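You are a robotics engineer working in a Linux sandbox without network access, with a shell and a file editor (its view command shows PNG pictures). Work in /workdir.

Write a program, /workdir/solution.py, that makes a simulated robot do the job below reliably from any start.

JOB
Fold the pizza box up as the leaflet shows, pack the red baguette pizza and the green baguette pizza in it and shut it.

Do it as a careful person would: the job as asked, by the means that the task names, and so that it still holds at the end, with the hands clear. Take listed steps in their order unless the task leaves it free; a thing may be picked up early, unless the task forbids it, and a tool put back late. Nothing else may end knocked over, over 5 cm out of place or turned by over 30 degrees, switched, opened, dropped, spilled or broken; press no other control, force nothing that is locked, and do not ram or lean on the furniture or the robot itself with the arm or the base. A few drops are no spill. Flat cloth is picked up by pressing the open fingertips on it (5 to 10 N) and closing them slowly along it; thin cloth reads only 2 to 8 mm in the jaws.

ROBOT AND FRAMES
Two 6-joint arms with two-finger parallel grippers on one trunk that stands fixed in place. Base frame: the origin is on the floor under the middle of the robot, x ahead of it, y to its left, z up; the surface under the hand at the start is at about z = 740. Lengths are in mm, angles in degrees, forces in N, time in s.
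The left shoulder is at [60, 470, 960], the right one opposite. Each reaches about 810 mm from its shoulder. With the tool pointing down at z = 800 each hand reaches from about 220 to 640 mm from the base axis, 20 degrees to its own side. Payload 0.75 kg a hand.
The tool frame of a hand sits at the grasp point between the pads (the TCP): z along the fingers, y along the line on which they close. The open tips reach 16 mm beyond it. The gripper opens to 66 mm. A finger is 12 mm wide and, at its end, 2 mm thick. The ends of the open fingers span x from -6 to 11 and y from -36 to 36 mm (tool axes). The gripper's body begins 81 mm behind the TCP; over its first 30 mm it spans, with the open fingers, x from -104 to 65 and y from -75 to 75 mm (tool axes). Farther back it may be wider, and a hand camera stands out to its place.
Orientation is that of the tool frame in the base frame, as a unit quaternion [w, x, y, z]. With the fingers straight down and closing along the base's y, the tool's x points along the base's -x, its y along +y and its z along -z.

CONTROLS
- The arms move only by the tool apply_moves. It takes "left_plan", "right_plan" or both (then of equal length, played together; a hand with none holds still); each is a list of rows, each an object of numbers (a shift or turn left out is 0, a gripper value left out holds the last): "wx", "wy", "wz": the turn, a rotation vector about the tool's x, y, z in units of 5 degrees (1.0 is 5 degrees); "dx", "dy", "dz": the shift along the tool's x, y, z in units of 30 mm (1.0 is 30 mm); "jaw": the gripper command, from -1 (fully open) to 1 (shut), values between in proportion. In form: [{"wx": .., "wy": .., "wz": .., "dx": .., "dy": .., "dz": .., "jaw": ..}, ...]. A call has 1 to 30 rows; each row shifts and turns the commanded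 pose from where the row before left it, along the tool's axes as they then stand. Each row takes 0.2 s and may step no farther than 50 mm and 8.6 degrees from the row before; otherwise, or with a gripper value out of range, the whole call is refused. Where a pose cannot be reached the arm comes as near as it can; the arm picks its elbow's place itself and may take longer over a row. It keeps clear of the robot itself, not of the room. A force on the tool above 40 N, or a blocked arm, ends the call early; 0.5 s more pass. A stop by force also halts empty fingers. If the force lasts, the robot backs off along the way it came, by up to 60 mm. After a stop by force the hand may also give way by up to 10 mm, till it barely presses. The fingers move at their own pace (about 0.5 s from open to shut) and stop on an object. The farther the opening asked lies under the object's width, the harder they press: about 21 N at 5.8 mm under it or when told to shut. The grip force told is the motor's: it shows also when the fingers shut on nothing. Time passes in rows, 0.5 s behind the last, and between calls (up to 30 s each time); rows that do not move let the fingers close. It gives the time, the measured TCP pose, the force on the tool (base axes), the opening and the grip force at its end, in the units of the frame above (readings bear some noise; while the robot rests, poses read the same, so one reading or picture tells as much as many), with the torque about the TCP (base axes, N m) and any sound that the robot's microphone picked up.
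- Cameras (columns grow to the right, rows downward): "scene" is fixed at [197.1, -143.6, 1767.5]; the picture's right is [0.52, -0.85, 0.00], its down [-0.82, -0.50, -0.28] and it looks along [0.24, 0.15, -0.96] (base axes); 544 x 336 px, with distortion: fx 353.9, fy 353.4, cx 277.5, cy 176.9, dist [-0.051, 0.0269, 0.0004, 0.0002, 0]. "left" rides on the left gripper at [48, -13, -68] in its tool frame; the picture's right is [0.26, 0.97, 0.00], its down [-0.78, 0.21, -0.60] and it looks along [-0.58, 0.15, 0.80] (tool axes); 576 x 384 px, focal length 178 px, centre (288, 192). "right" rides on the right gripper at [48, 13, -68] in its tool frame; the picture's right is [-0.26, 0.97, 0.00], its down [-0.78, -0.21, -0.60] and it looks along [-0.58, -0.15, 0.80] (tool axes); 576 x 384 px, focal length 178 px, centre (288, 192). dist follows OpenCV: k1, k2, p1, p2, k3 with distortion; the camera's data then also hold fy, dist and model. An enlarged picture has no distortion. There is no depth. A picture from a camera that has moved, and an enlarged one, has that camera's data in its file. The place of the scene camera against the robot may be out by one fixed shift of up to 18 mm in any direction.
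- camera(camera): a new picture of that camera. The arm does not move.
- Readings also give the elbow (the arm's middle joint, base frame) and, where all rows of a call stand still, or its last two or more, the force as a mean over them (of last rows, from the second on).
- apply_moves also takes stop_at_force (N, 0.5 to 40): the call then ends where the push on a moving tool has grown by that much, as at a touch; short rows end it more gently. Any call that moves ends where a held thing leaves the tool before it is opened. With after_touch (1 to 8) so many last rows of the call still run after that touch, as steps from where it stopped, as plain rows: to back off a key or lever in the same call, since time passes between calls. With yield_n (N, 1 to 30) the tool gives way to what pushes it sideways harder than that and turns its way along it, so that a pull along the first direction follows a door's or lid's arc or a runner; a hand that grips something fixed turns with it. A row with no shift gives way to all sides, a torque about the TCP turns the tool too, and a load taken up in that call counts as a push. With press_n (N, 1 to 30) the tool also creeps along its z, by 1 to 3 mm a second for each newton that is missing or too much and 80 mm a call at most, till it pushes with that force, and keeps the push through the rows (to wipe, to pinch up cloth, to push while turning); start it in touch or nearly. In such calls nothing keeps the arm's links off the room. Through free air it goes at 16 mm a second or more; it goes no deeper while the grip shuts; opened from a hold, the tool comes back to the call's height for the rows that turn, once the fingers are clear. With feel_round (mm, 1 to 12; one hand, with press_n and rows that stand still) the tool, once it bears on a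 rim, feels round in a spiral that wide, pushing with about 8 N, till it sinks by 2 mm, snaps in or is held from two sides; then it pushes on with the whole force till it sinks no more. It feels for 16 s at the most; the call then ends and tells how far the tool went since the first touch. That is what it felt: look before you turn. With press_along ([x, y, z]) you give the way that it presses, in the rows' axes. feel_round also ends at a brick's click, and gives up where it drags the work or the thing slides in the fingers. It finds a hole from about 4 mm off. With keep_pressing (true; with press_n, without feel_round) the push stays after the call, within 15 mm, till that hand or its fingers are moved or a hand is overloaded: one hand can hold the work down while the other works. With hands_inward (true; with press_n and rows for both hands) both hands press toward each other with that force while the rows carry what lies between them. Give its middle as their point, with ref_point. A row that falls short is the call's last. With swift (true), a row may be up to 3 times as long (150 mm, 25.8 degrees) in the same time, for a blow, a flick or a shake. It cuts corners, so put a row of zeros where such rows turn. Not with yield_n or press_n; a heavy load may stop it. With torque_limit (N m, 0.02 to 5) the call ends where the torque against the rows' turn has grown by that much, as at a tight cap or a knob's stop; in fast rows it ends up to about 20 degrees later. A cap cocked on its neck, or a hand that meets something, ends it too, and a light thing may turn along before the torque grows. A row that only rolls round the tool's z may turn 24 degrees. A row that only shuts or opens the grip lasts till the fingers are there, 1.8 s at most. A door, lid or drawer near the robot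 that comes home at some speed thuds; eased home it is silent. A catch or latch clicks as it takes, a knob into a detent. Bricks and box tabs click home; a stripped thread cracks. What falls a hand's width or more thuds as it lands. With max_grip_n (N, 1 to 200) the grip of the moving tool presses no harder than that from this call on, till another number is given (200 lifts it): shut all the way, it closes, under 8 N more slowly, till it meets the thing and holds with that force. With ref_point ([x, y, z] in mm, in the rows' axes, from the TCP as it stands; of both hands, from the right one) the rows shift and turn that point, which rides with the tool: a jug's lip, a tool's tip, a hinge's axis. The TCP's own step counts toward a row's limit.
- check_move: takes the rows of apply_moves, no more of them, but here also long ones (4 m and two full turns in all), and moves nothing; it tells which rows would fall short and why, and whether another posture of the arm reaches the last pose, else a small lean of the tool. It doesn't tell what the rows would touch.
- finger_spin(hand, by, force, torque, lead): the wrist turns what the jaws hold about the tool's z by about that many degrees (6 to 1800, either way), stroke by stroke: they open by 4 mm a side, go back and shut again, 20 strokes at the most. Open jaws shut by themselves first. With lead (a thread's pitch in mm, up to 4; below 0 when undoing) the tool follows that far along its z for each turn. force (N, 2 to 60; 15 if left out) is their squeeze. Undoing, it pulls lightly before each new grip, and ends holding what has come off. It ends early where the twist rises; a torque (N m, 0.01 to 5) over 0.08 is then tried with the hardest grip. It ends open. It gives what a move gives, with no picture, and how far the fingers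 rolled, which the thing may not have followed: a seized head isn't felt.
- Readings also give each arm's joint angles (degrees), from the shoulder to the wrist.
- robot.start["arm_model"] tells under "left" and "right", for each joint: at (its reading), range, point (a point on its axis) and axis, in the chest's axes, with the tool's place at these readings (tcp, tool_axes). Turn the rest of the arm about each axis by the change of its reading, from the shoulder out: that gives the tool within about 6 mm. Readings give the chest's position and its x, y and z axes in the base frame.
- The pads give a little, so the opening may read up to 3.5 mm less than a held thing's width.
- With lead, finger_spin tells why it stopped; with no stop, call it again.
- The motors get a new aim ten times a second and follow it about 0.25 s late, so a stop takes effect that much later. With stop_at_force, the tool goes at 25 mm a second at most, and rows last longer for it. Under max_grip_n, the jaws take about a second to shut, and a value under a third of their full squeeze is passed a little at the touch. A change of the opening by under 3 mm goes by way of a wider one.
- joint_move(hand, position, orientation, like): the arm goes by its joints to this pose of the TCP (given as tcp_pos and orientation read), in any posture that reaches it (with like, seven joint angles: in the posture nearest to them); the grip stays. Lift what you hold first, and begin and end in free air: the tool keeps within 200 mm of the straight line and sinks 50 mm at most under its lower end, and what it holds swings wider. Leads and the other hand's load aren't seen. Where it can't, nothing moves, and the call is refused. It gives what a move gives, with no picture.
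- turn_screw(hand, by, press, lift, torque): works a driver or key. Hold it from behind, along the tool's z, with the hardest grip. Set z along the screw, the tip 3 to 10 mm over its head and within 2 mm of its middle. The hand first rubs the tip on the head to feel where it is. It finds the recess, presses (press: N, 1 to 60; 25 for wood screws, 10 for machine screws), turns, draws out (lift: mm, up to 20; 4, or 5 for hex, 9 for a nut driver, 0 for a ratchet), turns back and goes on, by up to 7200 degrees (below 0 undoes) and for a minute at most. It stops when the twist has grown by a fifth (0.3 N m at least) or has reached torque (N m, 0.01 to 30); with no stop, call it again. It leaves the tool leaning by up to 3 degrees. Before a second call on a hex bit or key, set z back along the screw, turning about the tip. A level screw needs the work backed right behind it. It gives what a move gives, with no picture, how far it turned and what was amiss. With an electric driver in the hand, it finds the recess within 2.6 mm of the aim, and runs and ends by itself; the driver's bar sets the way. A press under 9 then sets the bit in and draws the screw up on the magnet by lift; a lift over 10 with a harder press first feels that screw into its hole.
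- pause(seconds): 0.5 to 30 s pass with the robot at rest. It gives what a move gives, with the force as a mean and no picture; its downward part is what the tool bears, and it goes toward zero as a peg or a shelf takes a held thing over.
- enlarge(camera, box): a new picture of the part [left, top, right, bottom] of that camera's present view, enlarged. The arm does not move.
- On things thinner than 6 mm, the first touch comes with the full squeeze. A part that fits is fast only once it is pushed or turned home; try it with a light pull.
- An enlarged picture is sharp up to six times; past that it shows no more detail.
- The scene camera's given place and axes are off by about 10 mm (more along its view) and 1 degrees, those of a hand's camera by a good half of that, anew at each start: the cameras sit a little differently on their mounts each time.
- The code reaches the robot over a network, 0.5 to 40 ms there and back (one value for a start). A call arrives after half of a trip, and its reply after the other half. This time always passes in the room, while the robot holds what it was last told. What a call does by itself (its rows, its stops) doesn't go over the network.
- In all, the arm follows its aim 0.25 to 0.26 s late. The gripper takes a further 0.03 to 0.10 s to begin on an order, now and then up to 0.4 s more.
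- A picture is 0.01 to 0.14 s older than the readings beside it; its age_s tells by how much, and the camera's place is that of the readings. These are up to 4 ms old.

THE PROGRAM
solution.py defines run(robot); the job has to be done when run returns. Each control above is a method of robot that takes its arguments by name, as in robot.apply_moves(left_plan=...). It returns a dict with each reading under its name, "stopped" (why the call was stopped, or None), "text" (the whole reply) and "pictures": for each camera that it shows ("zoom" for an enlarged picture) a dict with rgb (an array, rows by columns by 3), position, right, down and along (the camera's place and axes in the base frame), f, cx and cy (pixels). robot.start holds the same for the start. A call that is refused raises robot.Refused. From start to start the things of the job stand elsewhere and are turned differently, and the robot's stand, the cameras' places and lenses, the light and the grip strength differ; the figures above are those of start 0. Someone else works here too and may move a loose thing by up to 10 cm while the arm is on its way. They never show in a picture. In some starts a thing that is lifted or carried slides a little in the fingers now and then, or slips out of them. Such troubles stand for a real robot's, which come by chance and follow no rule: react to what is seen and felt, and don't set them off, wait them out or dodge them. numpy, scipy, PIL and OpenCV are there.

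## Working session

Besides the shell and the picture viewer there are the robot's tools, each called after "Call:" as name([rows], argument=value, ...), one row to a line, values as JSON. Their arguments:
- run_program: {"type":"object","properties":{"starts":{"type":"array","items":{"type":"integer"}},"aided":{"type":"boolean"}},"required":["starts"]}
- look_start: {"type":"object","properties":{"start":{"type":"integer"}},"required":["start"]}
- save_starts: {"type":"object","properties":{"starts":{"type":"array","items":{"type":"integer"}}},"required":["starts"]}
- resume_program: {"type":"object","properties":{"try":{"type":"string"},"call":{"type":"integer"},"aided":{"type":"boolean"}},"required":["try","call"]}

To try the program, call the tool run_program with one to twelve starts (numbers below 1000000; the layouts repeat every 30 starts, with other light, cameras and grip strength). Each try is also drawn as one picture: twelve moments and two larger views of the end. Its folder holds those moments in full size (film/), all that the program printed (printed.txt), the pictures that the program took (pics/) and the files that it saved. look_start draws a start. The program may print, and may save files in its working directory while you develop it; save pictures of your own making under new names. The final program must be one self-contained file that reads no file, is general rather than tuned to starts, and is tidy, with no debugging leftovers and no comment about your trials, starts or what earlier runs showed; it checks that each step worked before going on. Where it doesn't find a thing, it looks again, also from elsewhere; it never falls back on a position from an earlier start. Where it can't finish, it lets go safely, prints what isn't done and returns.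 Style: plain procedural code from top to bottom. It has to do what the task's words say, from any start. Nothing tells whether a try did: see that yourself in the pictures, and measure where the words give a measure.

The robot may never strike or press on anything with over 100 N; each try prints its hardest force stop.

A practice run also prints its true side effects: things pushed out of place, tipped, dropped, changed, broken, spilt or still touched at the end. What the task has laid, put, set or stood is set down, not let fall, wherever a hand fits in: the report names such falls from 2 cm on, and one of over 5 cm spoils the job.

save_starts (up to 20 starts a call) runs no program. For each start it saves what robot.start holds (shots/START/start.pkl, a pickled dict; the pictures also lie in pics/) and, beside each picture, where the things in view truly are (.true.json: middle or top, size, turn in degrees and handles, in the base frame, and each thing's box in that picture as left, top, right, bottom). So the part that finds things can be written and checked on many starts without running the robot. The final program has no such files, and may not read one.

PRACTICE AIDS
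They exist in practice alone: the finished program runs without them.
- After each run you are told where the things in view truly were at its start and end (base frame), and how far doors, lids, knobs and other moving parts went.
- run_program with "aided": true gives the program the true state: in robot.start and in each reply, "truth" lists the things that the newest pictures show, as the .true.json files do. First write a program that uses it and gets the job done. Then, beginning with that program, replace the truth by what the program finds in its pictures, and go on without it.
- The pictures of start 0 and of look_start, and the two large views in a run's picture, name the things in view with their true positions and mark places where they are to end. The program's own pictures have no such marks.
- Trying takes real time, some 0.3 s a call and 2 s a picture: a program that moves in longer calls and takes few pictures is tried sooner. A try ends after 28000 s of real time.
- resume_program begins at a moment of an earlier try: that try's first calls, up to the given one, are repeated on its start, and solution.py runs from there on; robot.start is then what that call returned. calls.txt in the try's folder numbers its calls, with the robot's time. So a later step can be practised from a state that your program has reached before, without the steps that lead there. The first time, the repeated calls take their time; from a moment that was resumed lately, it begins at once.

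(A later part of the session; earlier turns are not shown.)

```bash
cd /workdir; cat w/model.py
```

```text
# ---------------------------------------------------------------- the box's panels

def mirrored(half):
    return half + [(-u, v) for u, v in half[::-1]]


def make_panels():
    """For each panel: its parent, the middle of its crease, the way it lies from there, and its flat outline."""
    panels = {
        'base': (None, None, None, mirrored([(91.5, -96.5), (91.5, 96.5)])),
        'front wall': ('base', (0, -96.5), (0, -1), mirrored([(92.3, -150), (92.3, -96.5)])),
        'wall top': ('front wall', (0, -150), (0, -1), mirrored([(89, -156.6), (89, -150)])),
        'inner wall': ('wall top', (0, -156.6), (0, -1), mirrored(HALF_OUTLINE[1:7])),
        'back wall': ('base', (0, 96.5), (0, 1), mirrored([(92, 96.5), (92, 149.7)])),
        'lid': ('back wall', (0, 149.7), (0, 1), mirrored([(87.2, 149.7), (87.2, 333)])),
        'flap': ('lid', (0, 333), (0, 1), mirrored([(83, 333), (71, 378.5)]))}
    side = [(91.5, -93.3), (144.7, -93.3), (144.7, 93.3), (91.5, 93.3)]
    ear = [(143, 93.3), (143, 133), (133, 153), (95.2, 153), (95.2, 93.3)]
    for s, where in ((-1, 'near'), (1, 'far')):
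        panels[where + ' side'] = 'base', (s * 91.5, 0), (s, 0), [(s * u, v) for u, v in side[::s]]
        panels[where + ' wing'] = 'lid', (s * 87.2, 250), (s, 0), [(s * u, v) for u, v in HALF_OUTLINE[25:33][::s]]
        for f, end in ((-1, ' front ear'), (1, ' back ear')):
            panels[where + end] = where + ' side', (s * 119, f * 93.3), (0, f), [(s * u, f * v) for u, v in ear[::s * f]]
    return panels


PANELS = make_panels()


def family(name):
    """A panel and those that hang on it."""
    return [name] + [n for child in PANELS if PANELS[child][0] == name for n in family(child)]


def crease_frame(name, fold=None):
    """At the middle of a crease: x the way the panel would lie unfolded, z out of the parent's inner face."""
    parent, point, out, _ = PANELS[name]
    return ride(panel_pose(parent, fold), (vec(*point, CARD / 2), np.c_[vec(*out, 0), vec(-out[1], out[0], 0), UP]))


def panel_pose(name, fold=None):
    """Where a panel's flat coordinates lie now, or would lie with some folds changed."""
    parent, point, out, _ = PANELS[name]
    if parent is None:
        return S['box']
    R = turn(vec(out[1], -out[0], 0) * {**S['fold'], **(fold or {})}[name])
    point = vec(*point, CARD / 2)
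    return ride(panel_pose(parent, fold), (point - R @ point, R))


def carried(pose, points):
    return np.asarray(points, float) @ pose[1].T + pose[0]


def panel_dots(name, step=10):
    """Points all over a flat panel."""
    outline = np.float32(PANELS[name][3])
    low, high = outline.min(0), outline.max(0)
    us, vs = (np.linspace(a, b, int((b - a) / step) + 2) for a, b in zip(low, high))
    return np.array([(u, v, CARD / 2) for u in us for v in vs if cv2.pointPolygonTest(outline, (u, v), True) > -1])


DOTS = {name: panel_dots(name) for name in PANELS}


# ---------------------------------------------------------------- room to move in
# Hands, arms and obstacles are sets of balls: rows of x, y, z and radius.

FINGER = [(1.5, 1, 11, 5), (1, 5, -4, 10), (-7, 10, -22, 11), (9, 10, -22, 11), (-14, 16, -50, 15), (14, 16, -50, 15)]
PALM = ([(x, y, -86, 14) for x in (-6, 6) for y in (-62, -40, -20, 0, 20, 40, 62)]
        + [(x, y, z, 2) for x in (-17, 17) for y in (-74, 74) for z in (-74, -98)]
        + [(-5, 0, -118, 36), (42, 0, -135, 24), (-80, 0, -120, 26), (-100, 0, -122, 26), (0, 0, -165, 36)])
FINGERS = 2 * len(FINGER)
PIZZA = [(x, y, 8) for x in (-11, 11) for y in range(-60, 61, 15)]
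EASY = 12       # room to spare (mm or degrees) beyond which a plan gets no better
AMPLE = 8       # a merit that needs no bettering


def balls(h, q, opening):
    p, R, elbow, wrist = chain(ARM[h]['root'], q)
    hand = np.array([(x, s * (opening / 2 + y), z, r) for s in (1, -1) for x, y, z, r in FINGER]
                    + PALM + [(52, 13 * SIGN[h], -86, 15)])
    hand[:, :3] = carried((p, R), hand[:, :3])
    return np.r_[hand, np.c_[np.linspace(wrist, elbow, 6), np.full(6, 42)]]


def balls_now(h):
    return balls(h, ARM[h]['q'], S['reply'][h + '_opening'])


def whole_arm(h, q):
    upper = np.linspace(chain(ARM[h]['root'], q)[2], ARM[h]['root'] - UP * 60, 8)
    return np.r_[balls(h, q, 66), np.c_[upper, np.full(8, 50)]]


def other(h):
    return HANDS[1 - HANDS.index(h)]


def gap(a, b):
    return (cdist(a[:, :3], b[:, :3]) - a[:, 3:] - b[:, 3]).min()


def panel_balls(names, fold=None):
    dots = np.concatenate([carried(panel_pose(n, fold), DOTS[n]) for n in names])
    dots = dots[dots[:, 2] > TABLE + 4]
    return np.c_[dots, np.full(len(dots), 2)]


def low_things():
    pizzas = [np.c_[carried(pizza, PIZZA), np.full(len(PIZZA), 11)] for pizza in S['pizzas'].values()]
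    return np.concatenate([np.c_[S['clutter'], np.full((len(S['clutter']), 2), (TABLE + 7, 5))]] + pizzas)


def obstacles(without=()):
    """The box, less some panels, and the other things on the table."""
    box = panel_balls([n for n in PANELS if n == 'base' or n not in without])
    return np.concatenate([box, S['things']] + ([] if 'pizzas' in without else [low_things()]))


def off_plinth(body):
    x, _, z, r = body.T
    return (np.hypot(np.maximum(x - 178, 0), np.maximum(z - 840, 0)) - r).min()


def room(body, things):
    """How far balls are from the table, the robot's own plinth and the things."""
    return min((body[:, 2] - body[:, 3]).min() - TABLE, off_plinth(body), gap(body, things))


def rate(h, plan, things, spared):
    """Ease (under 0 if impossible), swept balls and first joint angles of a plan.

    A plan is a list of (pose, opening). The arm must stay clear of the things, the fingers only of the spared ones."""
    if max(np.linalg.norm(p - R[:, 2] * HAND_LENGTH - shoulder(h)) for (p, R), _ in plan) > 605:
        return -1, None, None
    steps = plan[:1]
    for (a, _), (b, opening) in zip(plan, plan[1:]):
        n = int(max(np.linalg.norm(b[0] - a[0]) / 70, np.linalg.norm(turn_of(a[1].T @ b[1])) / 20)) + 1
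        steps += [(between(a, b, k / n), opening) for k in range(1, n)] + [(b, opening)]
    q, ease, swept, qs = vec(0, 0, 90, 0, 60, 0), EASY, [], []
    for pose, opening in steps:
        q, margin = joints_for(h, pose, q)
        ease = min(ease, margin, abs(q[4]) - 8, 60 - np.abs(q - qs[-1]).max() if qs else EASY)
        if ease <= 0:
            return -1, None, None
        qs.append(q)
    for q, (_, opening) in zip(qs, steps):
        swept.append(balls(h, q, opening))
        fingers, arm = np.split(swept[-1], [FINGERS])
        ease = min(ease, room(arm, things) + 2, gap(fingers, spared) + 4, off_plinth(fingers) - 4)
        if ease <= 0:
            return -1, None, None
    return ease, np.concatenate(swept), qs[0]


def ranked(options, moving=(), touched=(), also=np.zeros((0, 4))):
    """Options are (hand, cost, plan, anything). Yields (merit, option, balls, joint angles), the best first.

    Postures from which a step has failed count for less."""
    found, things, spared = [], np.r_[obstacles(moving), also], np.r_[obstacles((*moving, *touched)), also]
    for option in sorted(options, key=lambda option: option[1]):
        while found and found[-1][0] >= EASY - option[1]:
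            yield found.pop()
        ease, swept, q = rate(option[0], option[2], things, spared)
        if ease > 0:
            ease -= sum(np.abs(q - failed).max() < 4 for failed in S['tried'])
            found = sorted(found + [(ease - option[1], option, swept, q)], key=lambda entry: entry[0])
    yield from found[::-1]


def choose(options, moving, touched=()):
    for entry in ranked(options, moving, touched):
        return entry
    raise Trouble(f'no hand can get at the {moving[0]}')


def backed_off(h, q, rise, back):
    """A posture higher up and back along the fingers, in a list that is empty if there is none."""
    p, R = pose_of(h, q)
    there, margin = joints_for(h, (p + UP * rise - R[:, 2] * back, R), q)
    return [there] if rise and margin > 2 and np.abs(there - q).max() < 60 else []


def travel(h, goal, opening):
    """Brings the hand to the goal's joint angles, round the box, the things and the other arm."""
    things, start = np.r_[obstacles(), balls_now(other(h)) + (0, 0, 0, 4)], ARM[h]['q']
    free = lambda q: room(balls(h, q, opening), things)
    enough, best = min(25, free(start) - 1, free(goal) - 1), (-np.inf, None)
    for middle, off in product(([], [ARM[h]['park']]), ((0, 0), (60, 0), (25, 60), (130, 0), (60, 110), (220, 0))):
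        way = swing(h, *backed_off(h, start, *off), *middle, *backed_off(h, goal, *off), goal, opening=opening)
        best = max(best, (min(free(q) for q, _, _ in way), way), key=lambda entry: entry[0])
        if best[0] >= enough:
            break
    if best[0] < min(enough, 3):
        raise Trouble(f'the {h} hand finds no free way')
    go(**{h: best[1] + [(goal, None, None)]})


def park(*hands):
    for h in hands or sorted(HANDS, key=lambda h: -wanted(h)[0][2]):
        if np.abs(ARM[h]['q'] - ARM[h]['park']).max() > 1:
            ARM[h]['bias'] = np.zeros(6)
            travel(h, ARM[h]['park'], 66)


def placed(frame, point, R, y=0):
    """The pose with axes R that has the lowest end of the fingers, y from their middle, at a point. All in a frame."""
    R = frame[1] @ R
    tip = vec(1.5 - 5.5 * np.clip(6 * R[2, 0], -1, 1), y, 16)
    return carried(frame, point) - R @ tip, R


def moved(pose, by):
    return pose[0] + by, pose[1]


def jaws_along_x(roll, lean, flip):
    """Fingers down and closing along x (the tool's y is flip * x), leaning about x, then rolled toward -x."""
    return rot_y(-roll) @ rot_x(lean) @ axes(-UP, vec(flip, 0, 0))
```

```bash
cd /workdir; head -c 29000 w/steps.py
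```

```text
# ---------------------------------------------------------------- working with force

def settle_on(h, pose, way_in):
    """Comes to a pose in free air from a short way off, and corrects what the soft arm lacks."""
    move(h, moved(pose, way_in))
    trim(h)
    move(h, pose, rows=2)
    trim(h)


def bear(h, *steps, **options):
    """Goes through steps of (pose, opening, push, rows), then learns how far the push was out."""
    a, way = ARM[h], None
    for pose, opening, push, rows in steps:
        way = line(h, pose, opening, push + a['extra'], rows, way)
    go(**{h: way}, **options)
    a['extra'] = np.clip(a['extra'] + 0.7 * (push + force(h)), -12, 12)


def follow(each=1, most=22, rows=2, **steps):
    """Takes hands through steps of (pose, opening, push), making up for the arms' lag after every few."""
    for i in range(0, max(map(len, steps.values())), each):
        ways = dict.fromkeys(steps)
        for h in steps:
            for pose, opening, push in steps[h][i:i + each]:
                ways[h] = line(h, pose, opening, push, rows, ways[h])
        go(**ways)
        for h in steps:
            a = ARM[h]
            a['bias'] = np.clip(a['bias'] + 0.6 * (a['q'] - a['offset'] - motor_joints(h)), -3, 3)
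            watch(h)
            if np.linalg.norm(force(h) + a['push']) > most:
                raise Trouble(f'the {h} hand is caught')


def until(done, tries, what):
    """Counts the tries till something is done."""
    for k in range(tries):
        if done():
            return
        yield k
    if not done():
        raise Trouble(what)


def watch(h, tag=''):
    pass


def dwell(seconds):
    note(S['robot'].pause(seconds=seconds))


def relax(h):
    """Takes all push off the hand."""
    ARM[h]['extra'] = np.zeros(3)
    shift(h, UP * 2, push=np.zeros(3), rows=2)


def withdraw():
    """Lets go, and draws the hands that are low down back along their fingers. A hand that pins the box goes last."""
    for h in sorted(HANDS, key=lambda h: -S['reply'][h + '_opening']):
        if wanted(h)[0][2] < TABLE + 260 and np.abs(ARM[h]['q'] - ARM[h]['park']).max() > 1:
            try:
                relax(h)
                move(h, wanted(h), opening=66 * (S['reply'][h + '_opening'] > 1), rows=3, max_grip_n=200)
                shift(h, UP * 10 - wanted(h)[1][:, 2] * 45, rows=4)
                shift(h, UP * 30)
            except (Trouble, S['robot'].Refused) as trouble:
                print(trouble)


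def join_in(h, hover, opening, tip=(1.5, 0, 16)):
    """Brings a hand over its work."""
    ARM[h]['tip'] = vec(*tip)
    S['tried'].append(hover)
    travel(h, hover, opening)


def approach(*how):
    """Brings the first hand of a step over the box, and makes sure that the box is still where it was."""
    join_in(*how)
    check_unmoved()


def holding_options(h):
    for u, v in product((-50, 0, 50), (-60, -20, 20, 60)):
        for lean, heading in [(0, 0)] + list(product((20, 35, 48), range(30, 181, 30))):
            for roll in (0, 90, 180, 270):
                R = rot_z(-SIGN[h] * heading) @ rot_y(lean) @ axes(-UP, rot_z(roll)[:, 1])
                pose = placed((box_point(u, v, CARD), np.eye(3)), np.zeros(3), R)
                yield h, lean / 25 + np.hypot(u, v) / 100, [(moved(pose, -R[:, 2] * 45), 0), (pose, 0)], None


def choose_pair(options, moving, touched=(), also=np.zeros((0, 4))):
    """Picks one of a hand's options, and a place out of its way where the other hand pins the base to the table."""
    holders, best = {}, None
    for work in islice(ranked(options, moving, touched), 24):
        if best and best[0] >= work[0]:
            break
        h = other(work[1][0])
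        holders[h], entries = tee(holders.get(h) or ranked(holding_options(h)))
        for hold in entries:
            if best and best[0] >= min(work[0], hold[0]):
                break
            apart = gap(hold[2][-len(balls_now(h)):], np.r_[work[2], also])
            total = min(work[0], hold[0], apart / 3)
            if apart > 8 and (best is None or total > best[0]):
                best = total, work, hold
    if best is None:
        raise Trouble(f'the hands cannot both get at the {moving[0]}')
    return best


def hold_base(hold):
    _, (h, _, (_, (pose, _)), _), _, hover = hold
    approach(h, hover, 0)
    settle_on(h, moved(pose, UP * 4), -pose[1][:, 2] * 8)
    bear(h, (pose, None, -UP * 2, 2), (pose, None, -UP * 12, 2))
    bear(h, (pose, None, -UP * 22, 2))
    bear(h, (pose, None, -UP * 22, 1))
    watch(h, 'holds')


def stop_holding(h):
    relax(h)
    shift(h, UP * 6 - wanted(h)[1][:, 2] * 45)


# ---------------------------------------------------------------- creasing with one hand
# One finger pins the card behind the crease. The other grips the panel's cut edge, and the hand rolls back.

LENGTH = {'side': 53.2, 'wing': 45.6, 'flap': 45.5, 'wall': 51.5}
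BEHIND = 6          # how far behind the crease the card is pinned
LEVEL = -2.4        # the roll at which one fingertip is on the card and the other on the table


def straddle(frame, lean, flip, roll, opening, up=0):
    return placed(frame, vec(-BEHIND - 2.2, 0, CARD / 2 + up), jaws_along_x(roll, lean, flip), -flip * (opening / 2 + 2.2))


def pinch(frame, lean, flip, roll, out):
    return placed(frame, rot_y(-roll) @ vec(0, 0, out), jaws_along_x(roll, lean, flip))


def spring_back(angle):
    """Where a crease comes to rest after being held at an angle for some seconds."""
    return float(np.interp(angle, (10, 24, 58, 180), (0, 6.5, 32, 106.5)))


def length_of(name):
    return LENGTH[name.split()[-1]]


def spots_on(name, spots, leans=(0, -15, 15, -28, 28)):
    """Both hands, and frames along a crease, each with the leans and flips that a hand may take there."""
    for h, along, lean, flip in product(HANDS, spots, leans, (1, -1)):
        yield h, abs(lean) / 6 + abs(along) / 40, (ride(crease_frame(name), (vec(0, along, 0), np.eye(3))), lean, flip)


def plan_lift(name):
    options, rolls = [], (24,) if name in FRONT else (48, 41, 34) if S['fold'][name] >= 4 else (22,)
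    for (h, cost, spot), roll in product(spots_on(name, (0, -20, 20, -40, 40)), rolls):
        last = straddle(*spot, roll, length_of(name) + 2)
        plan = [(straddle(*spot, LEVEL, 64, 60), 64), (straddle(*spot, LEVEL, 64), 64), (last, length_of(name)),
                (moved(last, UP * 40), 64)]
        if carried(spot[0], (length_of(name) + 6, 0, 0))[0] > S['edge'] + 12:
            options.append((h, cost + (rolls[0] - roll) / 4, plan, (spot, roll)))
    return choose(options, family(name))


def level_out(h, spot, push):
    """Rolls the hand till the outer fingertip bears on the table too. Gives that roll."""
    out = spot[0][1][:, 0]
    for roll in LEVEL + 0.3 - 0.55 * np.arange(5):
        bear(h, (straddle(*spot, roll, S['reply'][h + '_opening']), None, push, 2))
        lever = (torque(h) @ np.cross(out, UP) - 16 * force(h) @ out) / max(force(h)[2], 5)
        watch(h, f'level {roll:.1f} {lever:.0f}')
        if lever > -15:
            break
    return roll


def lift(chosen, name):
    """Grips a panel's edge, rolls it up and holds it there, so that it springs back only part of the way."""
    _, (h, _, _, (spot, roll)), _, hover = chosen
    rest = S['fold'][name]
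    width = length_of(name) * cos(rest) + BEHIND
    pose = lambda roll, opening=None: straddle(*spot, roll, opening or S['reply'][h + '_opening'])
    grip, start, inward = 17 if rest < 15 else 13, LEVEL + (0.3 if rest < 4 else 1.2), -spot[0][1][:, 0]
    push = -UP * (0.6 * grip + 11 - 3 * inward @ unit(spot[0][0] - shoulder(h))) + inward * 0.3 * grip
    approach(h, hover, min(65.5, width + 6), (1.5, -spot[2] * 27, 16))
    settle_on(h, moved(pose(start), UP * 3), UP * 5)
    bear(h, (pose(start), None, -UP * 2, 2), (pose(start), None, -UP * 13, 2))
    watch(h, f'landed {spot[1:]} {roll}')
    if rest < 4:    # the outer finger has to meet the edge just over the table
        start = level_out(h, spot, push) + 0.2
    else:
        bear(h, (pose(start), None, push, 2))
    bear(h, (pose(start), None, push, 1), (pose(start, width - 3), 0, push, 8), max_grip_n=float(S['squeeze'] * grip / 17))
    watch(h, 'grip')
    if S['reply'][h + '_opening'] < length_of(name) * cos(rest) - 7.5:
        raise Trouble(f'the {name} slid under the fingers')
    felt = S['reply'][h + '_finger_force']
    S['squeeze'] = np.clip(S['squeeze'] + 0.6 * (grip - felt), 14, 22)
    for angle in np.linspace(0, roll, int(roll / 13) + 2)[1:]:
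        bear(h, (pose(angle), None, inward * 0.25 * felt - UP * (0.7 * felt + 6.5), 4))
        watch(h, angle)
        if S['reply'][h + '_opening'] < width - 20:
            S['fold'][name] = max(rest, spring_back(rest + angle - 6)) + 1.2
            raise Trouble(f'the {name} slipped from the fingers')
    dwell(5)
    S['fold'][name] = spring_back(rest + roll + 3)
    relax(h)
    shift(h, UP * 14, opening=65.5, rows=2, max_grip_n=200)
    shift(h, UP * 40)


# ---------------------------------------------------------------- holding a standing panel

def fork(spot, name, angle, depth):
    """The pose and the opening that have one finger at a leaning panel's edge and the other on its inner face."""
    opening = depth * abs(cos(angle)) / sin(angle) + 3
    point = vec(length_of(name) * cos(angle) - depth * cos(angle) / sin(angle) / 2, 0, length_of(name) * sin(angle) - depth)
    return placed(spot[0], point, jaws_along_x(0, *spot[1:])), opening


def depth_of(name, most=25):
    return min(most, length_of(name) * sin(S['fold'][name]) - 3)


def grab_plan(spot, name, most=25):
    pose = fork(spot, name, S['fold'][name], depth_of(name, most))[0]
    return [(moved(pose, UP * 50), 66), (pose, 66), (pinch(*spot, 0, length_of(name) - most), 0)]


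def grab(h, spot, name, hover, come=approach, most=25):
    """Closes the fingers on a panel, which stands it upright. Gives the fingertips' height on it."""
    rest, depth = S['fold'][name], depth_of(name, most)
    pose, opening = fork(spot, name, rest, depth)
    come(h, hover, min(66, opening + 28))
    settle_on(h, pose, UP * (depth + 8))
    push = lambda angle: -UP * np.interp(angle, (30, 70), (8, 3))    # keeps the box from sliding away under the inner finger
    way = line(h, pose, None, push(rest), 2)
    for opening in np.arange(opening - 4, 4, -6):
        angle = np.degrees(np.arctan2(depth, opening - 3))
        way = line(h, fork(spot, name, angle, depth + (angle - rest) / 25)[0], opening, push(angle), 2, way)
    out = length_of(name) - depth - (90 - rest) / 30
    go(**{h: line(h, pinch(*spot, 0, out), 0, push(90), 4, way)})
    watch(h, 'shut')
    if S['reply'][h + '_opening'] > 3.6:    # a grip that has stalled only goes on after it has been eased
        move(h, wanted(h), opening=S['reply'][h + '_opening'] + 3)
        move(h, wanted(h), opening=0, rows=3)
        watch(h, 'shut')
    if not 1 < S['reply'][h + '_opening'] < 10:
        raise Trouble(f'the fingers did not shut on the {name}')
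    return out + np.clip(true_pose(h)[0][2] - wanted(h)[0][2], -6, 6)


def let_go(h, name, outward):
    aside = outward * max(0, length_of(name) * cos(S['fold'][name]) - 26)
    shift(h, aside, opening=66, push=np.zeros(3), rows=4)
    shift(h, UP * 55)


def plan_bend(name, angle):
    return choose([(h, cost, grab_plan(spot, name) + [(pinch(*spot, min(angle - 90, 48), 25), 0)], spot)
                   for h, cost, spot in spots_on(name, (0, -20, 20, -40, 40))], family(name))


def bend(chosen, name, angle):
    """Holds a panel folded over to the angle, so that it springs back only part of the way."""
    _, (h, _, _, spot), _, hover = chosen
    out = grab(h, spot, name, hover)
    top = min(angle - 90, np.degrees(np.arctan2(out + 85, 76)))
    for part in (0.5, 0.9, 1) if top else ():
        move(h, pinch(*spot, top * (part - 0.2), out), pinch(*spot, top * part, out), push=-UP * 5)
        trim(h) if part < 1 else dwell(8)
        watch(h, f'roll {top * part:.0f}')
        if S['reply'][h + '_opening'] < 1:
            raise Trouble(f'the {name} slipped from the fingers')
    move(h, pinch(*spot, top / 2, out), pinch(*spot, 0, out))
    S['set'][name] = S['fold'][name] = max(S['set'].get(name, 0), spring_back(90 + top))
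    let_go(h, name, spot[0][1][:, 0])


OVERFOLD = 152      # from this angle a side springs back to upright


def overfold_pose(spot, angle, out):
    return placed(spot[0], rot_y(-angle) @ vec(out, 0, -CARD / 2), jaws_along_x(42, *spot[1:]), spot[2] * 5)


def plan_overfold(name):
    return choose([(h, cost, grab_plan(spot, name, 10) + [(overfold_pose(spot, OVERFOLD, 43), 10)], spot)
                   for h, cost, spot in spots_on(name, (0, -20, 20, -40, 40))], family(name))


def overfold(chosen, name):
    """Takes a creased side by its edge and presses it well over, so that it stands upright afterwards."""
    _, (h, _, _, spot), _, hover = chosen
    out = grab(h, spot, name, hover, most=10)
    for roll in (21, 42):
        move(h, pinch(*spot, roll, out), push=-UP * roll / 4, rows=4)
        trim(h)
        watch(h, roll)
    path = [(138, 9), (145, 14), (OVERFOLD - 2, 18)] + [(OVERFOLD, 18)] * 6
    follow(rows=3, most=17, **{h: [(overfold_pose(spot, a, out), 10, spot[0][1] @ vec(-0.3, 0, -1) * push) for a, push in path]})
    ARM[h]['bias'] = np.zeros(6)
    move(h, overfold_pose(spot, 135, out), push=-UP * 3, rows=3)
    move(h, pinch(*spot, 22, out), pinch(*spot, 0, out), push=np.zeros(3), rows=3)
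    S['set'][name] = S['fold'][name] = spring_back(OVERFOLD)
    S['fold'].update(dict.fromkeys(family(name)[1:], -20))
    let_go(h, name, np.zeros(3))


def plan_drag(goal):
    options = []
    for name in SIDES:
        for h, cost, spot in spots_on(name, (0, -40, 40)) if S['fold'][name] > 50 else ():
            plan = grab_plan(spot, name)
            there = ride(goal, ride(inverse(S['box']), plan[-1][0]))
            options.append((h, cost, plan + [(there, 0), (moved(there, UP * 55), 66)], (spot, name)))
    return choose(options, list(PANELS))


def drag(chosen, goal):
    """Takes the box by a standing side and slides it to a new place."""
    _, (h, _, _, (spot, name)), _, hover = chosen
    there = ride(goal, ride(inverse(S['box']), pinch(*spot, 0, grab(h, spot, name, hover))))
    size = max(np.linalg.norm(there[0] - wanted(h)[0]) / 10, np.linalg.norm(turn_of(wanted(h)[1].T @ there[1])) / 2)
    move(h, moved(wanted(h), UP * 3), moved(there, UP * 3), rows=2 + int(size / 2))
    trim(h)
    move(h, there, rows=2)
    S['box'] = goal
    let_go(h, name, np.zeros(3))


# ---------------------------------------------------------------- ears

def ear_steps(name, lean, slant, flip):
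    """The outer fingertip sweeps the ear round, low down, so that the side hardly gives way. The last step leads back."""
    side = PANELS[name][0]
    out, inward = box_dir(*PANELS[name][2], 0), -box_dir(*PANELS[side][2], 0)
    tool = axes(-(UP * cos(slant) + inward * sin(slant)) * cos(lean) - out * sin(lean),
                (inward * cos(slant) - UP * sin(slant)) * flip)
    corner = box_point(PANELS[side][1][0], PANELS[name][1][1], 17), np.eye(3)
    first, last = S['fold'][name] - 32, (120 if name in FRONT_EARS else 135) + 12 * (S['fold'][name] > 30)
    return [(placed(corner, 44 * (out * cos(a) + inward * sin(a)), tool, -flip * 31), 62,
             (inward * cos(a) - out * sin(a)) * 3 * (a > first + 20))
            for a in [*np.linspace(first, last, 2 * int((last - first) / 38) + 3), 70]]


def plan_ear(name):
    options = []
    for h, lean, slant, flip in product(HANDS, (10, 22, 32, 42), (-14, -7, 0, 7), (1, -1)):
        steps = ear_steps(name, lean, slant, flip)
        plan = [(moved(steps[0][0], UP * 55), 62)] + [step[:2] for step in steps[::2] + steps[-1:]]
        options.append((h, abs(lean - 25) / 10 + abs(slant + 11) / 4, plan + [(moved(steps[-1][0], UP * 65), 62)], steps))
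    return choose_pair(options, [name], [PANELS[name][0]])


def fold_ear(chosen, name):
    _, (_, (h, _, _, steps), _, hover), hold = chosen
    hold_base(hold)
    join_in(h, hover, 62)
    settle_on(h, steps[0][0], UP * 45)
    follow(2, **{h: steps[1:-1]})
    dwell(6)
    watch(h, 'held')
    move(h, steps[-3][0], steps[-1][0], moved(steps[-1][0], UP * 65), push=np.zeros(3), rows=3)
    S['fold'].update({name: 85, PANELS[name][0]: min(S['fold'][PANELS[name][0]] - 2, 82)})
    stop_holding(other(h))


# ---------------------------------------------------------------- the front wall

FRONT_PATH = [  # the three folds, the place pushed, the hand's slant, its push, and the outer finger's place
    (42, 0, 4, 36, 32, 0, 140), (56, 2, 6, 32, 32, 1, 140), (70, 3, 8, 26, 32, 2, 140), (83, 4, 8, 21, 32, 3, 140),
    (91, 16, 10, 19, 32, 7, 140), (91, 34, 10, 19, 32, 8, 140), (91, 54, 10, 19, 32, 8, 140), (91, 74, 11, 21, 30, 8, 20),
    (91, 92, 14, 25, 25, 7, 6), (91, 97, 28, 31, 18, 7, 3), (91, 97, 44, 36, 10, 7, 2), (91, 97, 57, 40, 4, 8, 2),
    (91, 97, 63, 42, 2, 8, 2)]


def raising_steps(frame, lean, flip):
    """The outer finger slides under the lifted edge, swings the front wall up and lets it sink back."""
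    pose = lambda x, z: placed(frame, vec(x, 0, z), jaws_along_x(-38, lean, flip), flip * 35)
    steps = [(pose(x, -1.5), 66, -frame[1][:, 0] * push - UP * 2) for x, push in ((122, 0), (108, 0), (98, 2))]
    for a in range(8, 100, 11):
        steps.append((pose(90 * cos(a), 90 * sin(a)), 66, frame[1] @ vec(-sin(a), 0, cos(a)) * min(4.5, a / 6)))
    return steps + [(pose(r * cos(a), r * sin(a)), 66, np.zeros(3)) for a, r in ((75, 90), (58, 90), (42, 90), (28, 150))]


def wall_doubled():
    """The front wall only stays upright with its inner wall down."""
    return S['fold']['front wall'] > 75


def wall_steps(frame, lean, flip):
    """The inner finger pushes the panels up, over and down. The outer one stays in front of the wall.

    If the panels already form a hook, the jaws slide over it and the outer finger stands the wall up."""
    pose = lambda point, slant, y: placed(frame, point, jaws_along_x(-slant, lean, flip), flip * y)
    now, steps = vec(*[S['fold'][name] for name in FRONT]), []
    hooked = now[1] + now[2] > 75
    if wall_doubled():
        return [(pose(vec(10, 0, z), 2, 15), 30, np.zeros(3)) for z in (75, 55, 40, 26, 14)]
    for wall in np.linspace(min(now[0], 88) - 16, 91, 5) if hooked else ():
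        R = rot_y(-wall)
        steps.append((pose(R @ vec(33, 0, -CARD / 2), min(122 - wall, 66), 30), 60, frame[1] @ R[:, 2] * 5 * (wall > now[0])))
    for *fold, out, slant, push, ahead in FRONT_PATH:
        if hooked and fold[1] + fold[2] < now[1] + now[2]:
            continue
        wall, top, inner = fold[0], *(np.maximum(fold[1:], now[1:]) if fold[1] < 74 else fold[1:])
        R = rot_y(-wall - top - inner)
        point = rot_y(-wall) @ vec(53.5, 0, 0) + rot_y(-wall - top) @ vec(6.6, 0, 0) + R @ vec(out, 0, -2)
        opening = 66 if ahead > 66 else min(66, (ahead - point[0]) / cos(slant))
        steps.append((pose(point, slant, -opening / 2), opening, frame[1] @ np.minimum(R[:, 2], UP) * push))
    return steps


def round_wall(frame, lean, flip, opening, height=11):
    """The pose with the fingertips low on the double wall and the outer finger against its front."""
    return placed(frame, vec(CARD / 2, 0, height), jaws_along_x(-2, lean, flip), flip * opening / 2)


def front_spots(alongs=(0, -18, 18)):
    for h, along, lean, flip in product(HANDS, alongs, (0, -15, 15, -30, 30), (1, -1)):
        yield h, abs(lean) / 10 + abs(along) / 15, (ride(crease_frame('front wall'), (vec(0, along, 0), np.eye(3))), lean, flip)


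def plan_front():
    options = []
    for h, cost, spot in front_spots():
        steps = raising_steps(*spot)
        options.append((h, cost, [(moved(steps[0][0], UP * 60), 66)] + [step[:2] for step in steps[::3]], steps))
    return choose_pair(options, FRONT, FRONT_EARS, panel_balls(FRONT, {'front wall': 96}))


def raise_front(chosen):
    _, (_, (h, _, _, steps), _, hover), hold = chosen
    hold_base(hold)
    join_in(h, hover, 66)
    settle_on(h, moved(steps[0][0], UP * 3), UP * 8)
    follow(2, **{h: steps[:-4]})
    dwell(4)
    follow(4, **{h: steps[-4:]})
    S['fold']['front wall'] = 50
    stop_holding(other(h))


def seating_options(h):
    for u, lean, heading, flip in product((-76, -55, 55, 76), (15, 30, 42), range(0, 360, 45), (1, -1)):
        pose = placed(S['box'], vec(u, -91.5, 57), rot_z(heading) @ rot_y(lean) @ rot_z(-heading) @ jaws_along_x(0, 0, flip))
        yield h, lean / 12, [(moved(pose, UP * 25 - pose[1][:, 2] * 15), 0), (pose, 0)], pose


def plan_wall_at(along):
    options = []
    for h, cost, spot in front_spots([along]):
        steps = wall_steps(*spot)
        plan = [(moved(steps[0][0], box_dir(0, -30, 25)), 66)] + [step[:2] for step in steps[::2]] + [(round_wall(*spot, 12), 12)]
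        options.append((h, cost, plan, (steps, spot)))
    merit, work, hold = choose_pair(options, FRONT, FRONT_EARS, panel_balls(FRONT, dict(zip(FRONT, (91, 74, 11)))))
    squeezing = work[2][-len(balls_now(work[1][0])):]
    for seat in ranked(seating_options(hold[1][0]), FRONT, also=squeezing + (0, 0, 0, 8)):
        return min(merit, seat[0] + 3), work, hold, seat
    raise Trouble('no room')


def plan_wall():
    """Chooses how one hand folds the wall, and how the other holds the base and then presses the wall's top."""
    found = []
    for along in (18, -18, 0):
        with suppress(Trouble):
            found.append(plan_wall_at(along))
            if found[-1][0] >= AMPLE:
                break
    if not found:
        raise Trouble('the hands cannot both get at the front wall')
    return max(found, key=lambda entry: entry[0])


def fold_wall(chosen):
    """Folds the wall top over and the inner wall down, and squeezes the double wall."""
    _, (_, (h, _, _, (steps, spot)), _, hover), hold, seat = chosen
    hold_base(hold)
    join_in(h, hover, steps[0][1])
    settle_on(h, steps[0][0], box_dir(0, -10, 0))
    S['fold'].update({name: max(S['fold'][name] + 2, angle) for name, angle in zip(FRONT, (50, 38, 12))})
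    follow(**{h: steps[1:-4]})
    dwell(5)
    watch(h, 'held')
    follow(**{h: steps[-4:]})
    S['fold'].update(zip(FRONT, (52, 46, 60)))
    height = 11
    for k in until(lambda: S['reply'][h + '_opening'] < 9.5, 9, 'the inner wall does not go down'):
        opening = S['reply'][h + '_opening']
        if k:    # a grip that has stalled only goes on after it has been eased
            height = np.clip(height + 0.6 * (12 - in_box(tip_now(h))[2]), 6, 16)
            move(h, round_wall(*spot, opening, height), opening=opening + 1)
        move(h, round_wall(*spot, max(10, opening - 10), height), opening=0, push=np.zeros(3), rows=10)
        watch(h, 'shut')
    S['fold'].update(zip(FRONT + SIDES + FRONT_EARS, (90, 80, 100, 89, 89, 90, 90)))
    seat_tabs(seat, h, round_wall(*spot, 9, height))
    move(h, wanted(h), opening=30, push=np.zeros(3), rows=3)
    shift(h, UP * 70, rows=5)


def seat_tabs(seat, squeezer, planned):
    """While one hand holds the double wall loosely, the other presses on its top till the tabs click into their slots."""
    _, (h, _, ((above, _), _), pose), _, hover = seat
    move(squeezer, planned, opening=7.5, push=-UP * 4, rows=4)
    watch(squeezer, 'eased')
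    stop_holding(h)
    join_in(h, hover, 0)
    pose = moved(pose, box_dir(0, (in_box(true_pose(squeezer)[0]) - in_box(planned[0]))[1], 0))
    settle_on(h, moved(pose, UP * 5), UP * 6)
    for opening in (6, 8.5, 4, 7, None):
        for push in (4, 13, 21, 26):
            bear(h, (pose, None, -UP * push, 2))
            watch(h, push)
        dwell(6)
        watch(h, 'held')
        if S['clicks'] >= 2 or opening is None:
            break
        bear(h, (pose, None, -UP * 3, 3))
        for opening in (0, opening):
            move(squeezer, planned, opening=opening, rows=5)
    relax(h)
    move(h, above)


# ---------------------------------------------------------------- the lid

LID = family('back wall')
LID_PATH = [(0, 0, 90), (8, 6, 78), (20, 12, 66), (35, 15, 58), (50, 16, 52)]
UPRIGHT_PATH = [  # the two folds, how far out on the lid the fingers push, their slant and their push
    (28, 6, 168, 48, 0), (42, 9, 168, 44, 1), (56, 12, 168, 40, 2), (70, 14, 168, 35, 2), (82, 16, 168, 35, 2),
    (91, 20, 160, 35, 2)]
RETURN_PATH = [(91, 20, 160, 35, 2), (68, 12, 168, 35, 0), (42, 4, 172, 40, 0), (24, 0, 200, 40, 0)]


def lid_at(wall, lid, flap=None):
    return dict(zip(BACK, (wall, lid, S['fold']['flap'] if flap is None else flap)))


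def lid_poses(spot, out):
    """Where a hand that pinches the flap has to be while it swings the back wall and the lid up."""
    hold = ride(inverse(panel_pose('flap', {'flap': 90})), pinch(*spot, 0, out))
    return [ride(panel_pose('flap', lid_at(*folds)), hold) for folds in LID_PATH]


def plan_lid_lift():
    options = [(h, cost, grab_plan(spot, 'flap') + [(pose, 0) for pose in lid_poses(spot, 19)[1:]], spot)
               for h, cost, spot in spots_on('flap', (0, -25, 25))]
    return choose_pair(options, LID, also=panel_balls(LID, lid_at(50, 16)))


def lift_lid(chosen):
    """Lifts the lid off the table by its flap, so far that a finger gets under it afterwards."""
    _, (_, (h, _, _, spot), _, hover), hold = chosen
    hold_base(hold)
    poses = lid_poses(spot, grab(h, spot, 'flap', hover, join_in))
    follow(2, **{h: [(pose, None, np.zeros(3)) for pose in poses[1:] + poses[-1:]]})
    dwell(5)
    watch(h, 'held')
    move(h, poses[-2], poses[-3])
    move(h, poses[-3], opening=60, rows=3)
    shift(h, -poses[-3][1][:, 2] * 50)
    S['fold'].update(lid_at(25, 3))
    stop_holding(other(h))


def lid_pushing_options(then):
    """From behind, the shut fingers push the lid upright, and then along a further path."""
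    wall, lid = S['fold']['back wall'], S['fold']['lid']
    path = [(wall - 12, lid, 168, 48, 0)] + [row for row in UPRIGHT_PATH if row[0] > min(wall, 80)] + then
    for h, along, lean, flip in product(HANDS, (0, -25, 25), (0, -15, 15, -30, 30), (1, -1)):
        frame, steps = ride(crease_frame('back wall'), (vec(0, along, 0), np.eye(3))), []
        for wall, lid, out, slant, push in path:
            R = rot_y(-wall - lid)
            point = rot_y(-wall) @ vec(53.2, 0, 0) + R @ vec(out, 0, -1.4)
            steps.append((placed(frame, point, jaws_along_x(-slant, lean, flip), -flip), 0, frame[1] @ R[:, 2] * push))
        plan = [(moved(steps[0][0], frame[1] @ vec(40, 0, 15)), 0)] + [step[:2] for step in steps[::2]]
        yield h, abs(lean) / 10 + abs(along) / 15, plan, steps


def plan_lid():
    return choose_pair(lid_pushing_options(RETURN_PATH), LID, also=panel_balls(LID, lid_at(91, 20)))


def raise_lid(chosen):
    _, (_, (h, _, _, steps), _, hover), hold = chosen
    hold_base(hold)
    join_in(h, hover, 0)
    move(h, steps[0][0])
    follow(2, **{h: steps[1:-3]})
    dwell(8)
    watch(h, 'held')
    follow(3, **{h: steps[-3:]})
    S['fold'].update(lid_at(40, 8))
    stop_holding(other(h))


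SHUT_PATH = [(91, 25, 130, 35, 3), (91, 35, 112, 35, 3), (91, 45, 100, 35, 4), (90, 55, 93, 35, 4), (90, 65, 88, 35, 4),
             (90, 65, 88, 35, 4), (90, 66, 88, 35, 4), (90, 67, 88, 35, 5), (90, 71, 87, 35, 6), (90, 75, 86, 35, 7),
             (90, 79, 85, 35, 8), (90, 82, 85, 35, 8), (90, 85, 85, 35, 8), (90, 90, 85, 35, 9)]
TUCK_PATH = [  # the fingertips' place before and over the front wall, their slant and their push
    (34, 86, 28, 0), (10, 85, 28, 0), (-5, 80, 30, 2), (-18, 75, 34, 3), (-17, 68, 38, 3), (-16, 63, 40, 3),
    (-15, 61, 42, 3), (-14, 61, 42, 3), (20, 70, 42, 0), (30, 80, 42, 0)]


def plan_shutting():
    """Chooses how one hand lowers the lid, and how the other holds the front wall and then tucks the flap in."""
    lower, clamps, tucks = choose(lid_pushing_options(SHUT_PATH), LID), [], []
    for h, cost, (frame, lean, flip) in front_spots((0, -25, 25)):
        if h != lower[1][0]:
            pose = placed(frame, vec(-3.3, 0, 20), jaws_along_x(0, lean, flip))
            clamps.append((h, cost, [(moved(pose, UP * 55), 28), (pose, 28)], pose))
            steps = [(placed(frame, vec(x, 0, z), jaws_along_x(-slant, lean, flip), -flip * 2.2), 0, -frame[1][:, 0] * push)
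                     for x, z, slant, push in TUCK_PATH]
            tucks.append((h, cost, [(moved(steps[0][0], box_dir(0, -20, 0)), 0)] + [step[:2] for step in steps], steps))
    clamp, tuck = choose(clamps, FRONT), choose(tucks, LID)
    return min(lower[0], clamp[0], tuck[0]), lower, clamp, tuck


def shut_lid(chosen):
    (_, (h, _, _, steps), _, hover), (_, (g, _, _, clamp), _, over), (_, (_, _, _, tuck), _, ready) = chosen[1:]
    approach(g, over, 28)
    settle_on(g, clamp, UP * 45)
    move(g, clamp, opening=12, rows=2)
    move(g, clamp, opening=0, rows=4, push=-UP * 3)
    watch(g, 'clamps')
    join_in(h, hover, 0)
    move(h, steps[0][0])
  
```

```bash
cd /workdir; tail -c +29001 w/steps.py; cat w/job.py
```

```text
  follow(2, **{h: steps[1:-13]})
    move(g, wanted(g), opening=24, push=np.zeros(3), rows=2)
    shift(g, UP * 45)
    shift(g, box_dir(0, -60, 0), opening=0)
    go(**{g: swing(g, ready)})
    settle_on(g, tuck[0][0], box_dir(0, -8, 0))
    follow(**{h: steps[-13:-9]})
    follow(**{h: steps[-9:] + steps[-1:], g: tuck[1:]})
    S['fold'].update(lid_at(90, 92, 87), **dict.fromkeys(WINGS, 88))
    dwell(15)
    watch(h, 'held')
    relax(h)
    shift(h, -wanted(h)[1][:, 2] * 50)
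    watch(h, 'off')


# ---------------------------------------------------------------- the pizzas
# A pizza's frame lies in the middle of its underside, with x across it and y along it.

PLACES = [(vec(s * 31, 4, CARD), rot_z(0)) for s in (1, -1)] + [(vec(0, 4 + s * 31, CARD), rot_z(90)) for s in (1, -1)]


def fits_in(place):
    """Whether a pizza at this place in the box lies flat and leaves room for the wings, the flap and the other pizza."""
    u, v, z = carried(place, [(x, y, 0) for x, y in product((-12, 12), (-70, 70))]).T
    apart = [cdist(carried(place, PIZZA), carried(packed, PIZZA)).min() for packed in S['packed'].values()]
    return np.abs(u).max() < 81 and v.min() > -77 and v.max() < 90 and z.max() < 9 and min(apart, default=99) > 24


def carrying_ways(name, place):
    options = []
    for h, lean, roll, flip, about in product(HANDS, (0, -12, 12, -24, 24, -36, 36), (0, -8, 8), (1, -1), (0, 180)):
        take, put = (placed(frame, vec(0, 7 * np.tan(np.radians(lean)), 3 + abs(roll) / 2), jaws_along_x(roll, lean, flip))
                     for frame in (S['pizzas'][name], ride(S['box'], (place[0], place[1] @ rot_z(about)))))
        plan = [(moved(take, UP * 85), 58), (take, 58), (moved(take, UP * 85), 43), (moved(put, UP * 95), 43), (put, 54)]
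        options.append((h, abs(lean) / 10 + abs(roll), plan, None))
    return ranked(options, touched=['pizzas'])


def plan_pack(name):
    """Chooses a free place in the box that leaves one within reach for the other pizza."""
    found = []
    for k, place in enumerate(PLACES):
        for entry in islice(carrying_ways(name, place) if fits_in(place) else (), 1):
            after = [next(carrying_ways(n, PLACES[k ^ 1]), [-2])[0] for n in S['pizzas'] if n != name]
            found.append((min([entry[0]] + after), *entry[1:]))
    if not found:
        raise Trouble(f'no hand can carry the {name} pizza into the box')
    return max(found, key=lambda entry: entry[0])


def inspect_pizza(h, name):
    """Looks at a pizza from two places over it, which also tells how high it lies."""
    here, pics = wanted(h), []
    for aside in (40, 0):
        move(h, moved(here, unit((shoulder(h) - here[0]) * (1, 1, 0)) * aside))
        pics.append(picture(h))
    spot = lambda pizza, reach: spot_pizza(pics[1], name, pizza[0], reach, 1, numbers_of(pizza)[2] + np.arange(-15, 16))
    first, pizza = spot(S['pizzas'][name], 30)
    if first < 0.2:
        raise Trouble(f'the {name} pizza is not where it should be')
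    strip = lambda pic, z: sample(pic, pic['light'], carried(pizza, level_grid(UP * (FLANK + z - pizza[0][2]), 60, 1)[48:73]))
    z = min(np.arange(TABLE - 4, TABLE + 45), key=lambda z: np.nanstd(strip(pics[0], z) - strip(pics[1], z)))
    S['z'] = z
    level = min((TABLE + CARD * (np.abs(in_box(pizza[0])).max() < 90), TABLE + BOARD), key=lambda level: abs(level - z))
    match, pizza = spot((vec(*pizza[0][:2], level if abs(level - z) < 7 else z), pizza[1]), 14)
    if match < 0.25:
        raise Trouble(f'the {name} pizza is not where it should be')
    S['match'] = match
    S['pizzas'][name] = pizza


def holds_pizza(h):
    return 34 < S['reply'][h + '_opening'] < 48


def set_down(h, pose):
    move(h, moved(pose, UP * 12), rows=5, carrying=True)
    trim(h)
    for push in (2, 6):
        bear(h, (pose, None, -UP * push, 3))
        watch(h, 'set')
    move(h, pose, opening=54, push=np.zeros(3), rows=3, max_grip_n=200)
    ARM[h]['extra'] = np.zeros(3)
    shift(h, UP * 95, rows=4)


def pack(chosen, name):
    _, (h, _, plan, _), _, hover = chosen
    (take, _), _, (over, _), (put, _) = plan[1:]
    grip = ride(inverse(S['pizzas'][name]), take)
    join_in(h, hover, 58)
    inspect_pizza(h, name)
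    take = ride(S['pizzas'][name], grip)
    settle_on(h, moved(take, UP * 22), UP * 10)
    move(h, take, rows=3)
    watch(h, 'down')
    move(h, take, opening=0, rows=8, max_grip_n=12)
    watch(h, 'grip')
    if not holds_pizza(h):
        raise Trouble(f'the fingers missed the {name} pizza')
    put = moved(put, put[1] @ ((true_pose(h)[0] - take[0]) @ take[1] * (1, 0, 1)))
    try:
        move(h, moved(take, UP * 10), moved(take, UP * 85), rows=3, carrying=True)
        move(h, over, rows=8, carrying=True)
        trim(h)
        check_unmoved()
    except Trouble:
        if holds_pizza(h):
            move(h, moved(take, UP * 85), rows=8, carrying=True)
            set_down(h, take)
        raise
    set_down(h, put)
    S['pizzas'][name] = ride(put, inverse(grip))


# ---------------------------------------------------------------- the job

HANDY = vec(400, 100, 0)    # the place of the box that suits both arms best


def remoteness(box):
    return np.linalg.norm((numbers_of(box) - HANDY) * (1, 1, 2)) / 25


STATIONS = sorted(map(box_pose, product(range(355, 476, 15), range(55, 281, 15), range(-30, 31, 10))), key=remoteness)


def worth_of(box, plan, details):
    """How well a step could be done with the box at a place."""
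    here, S['box'] = S['box'], box
    try:
        return min(plan(*details)[0], AMPLE) - remoteness(box)
    except Trouble:
        return -99
    finally:
        S['box'] = here


def free_stations():
    """The places to which the box can slide without touching anything or leaving the table."""
    dots = in_box(box_dots())
    things = np.r_[S['things'], low_things()]
    tree = cKDTree(things[:, :3])

    def clearance(box):
        points = carried(box, dots)
        distance, k = tree.query(points, distance_upper_bound=60)
        return min((distance - np.r_[things[:, 3], 0][k]).min(), points[:, 0].min() - 175)

    least = min(clearance(S['box']) - 1, 8)
    for box in STATIONS:
        on_table = carried(box, DOTS['base'])[:, 0].min() > S['edge'] + 3
        if on_table and clearance(box) > 12 and all(clearance(between(S['box'], box, t)) > least for t in (0.3, 0.6)):
            yield box


def make_room(plan, details):
    """Slides the box to a place where a step can be done clearly better, if there is one."""
    best, goal = worth_of(S['box'], plan, details) + 2.5, None
    if best >= AMPLE or max(S['fold'][name] for name in SIDES) < 50:
        return
    survey(picture('scene'))
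    for k, box in enumerate(free_stations()):
        if best >= AMPLE - remoteness(box) or k > (12 if best > -50 else 150):
            break
        worth = worth_of(box, plan, details)
        if worth > best and worth_of(S['box'], plan_drag, [box]) > -99:
            best, goal = worth, box
    if goal:
        attempt(plan_drag, drag, goal)


def attempt(plan, step, *details):
    """Does a step, gets clear if it fails, and looks at what came of it. Tells whether it went through."""
    before, tried = dict(S['fold']), len(S['tried'])
    try:
        step(plan(*details), *details)
    except (Trouble, S['robot'].Refused) as trouble:
        print(trouble)
        withdraw()
        look(before, 4)
        return False
    del S['tried'][tried:]
    look(before, 20)
    return True


def perform(plan, step, *details):
    make_room(plan, details)
    return attempt(plan, step, *details)


def crease(name, angle, enough):
    """Folds a panel over till it stays at enough of an angle by itself."""
    needed = 30    # how high it has to stand for the fingers to close on it
    for _ in until(lambda: S['fold'][name] >= enough, 12, f'the {name} does not stay folded'):
        if S['fold'][name] < needed:
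            perform(plan_lift, lift, name)
        elif not perform(plan_bend, bend, name, angle):
            needed = 38


def fold_sides():
    for name in sorted(SIDES, key=lambda name: -worth_of(S['box'], plan_lift, [name])):
        crease(name, 136, 68)
    for name in SIDES:
        for _ in until(lambda: S['set'].get(name, 0) > 87, 3, f'the {name} does not stand upright'):
            perform(plan_overfold, overfold, name)


def fold_ears():
    for name in EARS:
        for _ in until(lambda: S['fold'][name] > 68, 4, f'the {name} does not stay folded'):
            crease(PANELS[name][0], 90, 58)
            perform(plan_ear, fold_ear, name)


def fold_front():
    for _ in until(lambda: S['fold']['front wall'] > 30, 6, 'the front wall does not stay up'):
        perform(plan_lift, lift, 'inner wall')
        if S['fold']['inner wall'] > 1.5:
            perform(plan_front, raise_front)
    for _ in until(lambda: wall_doubled() and S['clicks'] >= 2, 6, 'the front wall does not lock'):
        for name in () if wall_doubled() else SIDES:    # they sag, and the wall only closes over the ears of upright sides
            perform(plan_bend, bend, name, 90)
        perform(plan_wall, fold_wall)
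    S['fold'].update(dict.fromkeys(FRONT, 90))


def fold_lid():
    """The wings and the flap are creased while the table still backs the lid. Then the lid goes up."""
    for name in WINGS:
        crease(name, 145, 74)
    crease('flap', 108, 54)
    for _ in until(lambda: S['fold']['back wall'] > 32, 5, 'the lid does not stay up'):
        if S['fold']['back wall'] < 16:
            perform(plan_lid_lift, lift_lid)
        else:
            perform(plan_lid, raise_lid)


def all_packed():
    """Looks for the pizzas, and notes those that lie well in the box."""
    S['packed'] = {}
    for name in PIZZAS:
        find_pizza(name)
    for name in PIZZAS:
        place = ride(inverse(S['box']), S['pizzas'][name])
        if fits_in(place):
            S['packed'][name] = place
            del S['pizzas'][name]
    return not S['pizzas']


def pack_pizzas():
    for _ in until(all_packed, 10, 'the pizzas do not lie in the box'):
        perform(plan_pack, pack, next(name for name in PIZZAS if name in S['pizzas']))


def shut_box():
    shut = lambda: S['fold']['back wall'] > 80 and S['fold']['back wall'] + S['fold']['lid'] > 174
    for _ in until(shut, 3, 'the lid does not stay shut'):
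        perform(plan_shutting, shut_lid)


STAGES = [('find the blank', calibrate), ('fold the sides up', fold_sides), ('fold the ears in', fold_ears),
          ('fold and lock the front wall', fold_front), ('fold the lid', fold_lid), ('pack the pizzas', pack_pizzas),
          ('shut the box', shut_box)]


def run(robot):
    done = 0
    try:
        begin(robot)
        for _, stage in STAGES:
            stage()
            done += 1
        print('The box is folded, packed and shut.')
    except (Trouble, robot.Refused) as trouble:
        withdraw()
        print(f"{trouble}. Not done: {', '.join(words for words, _ in STAGES[done:])}.")
```

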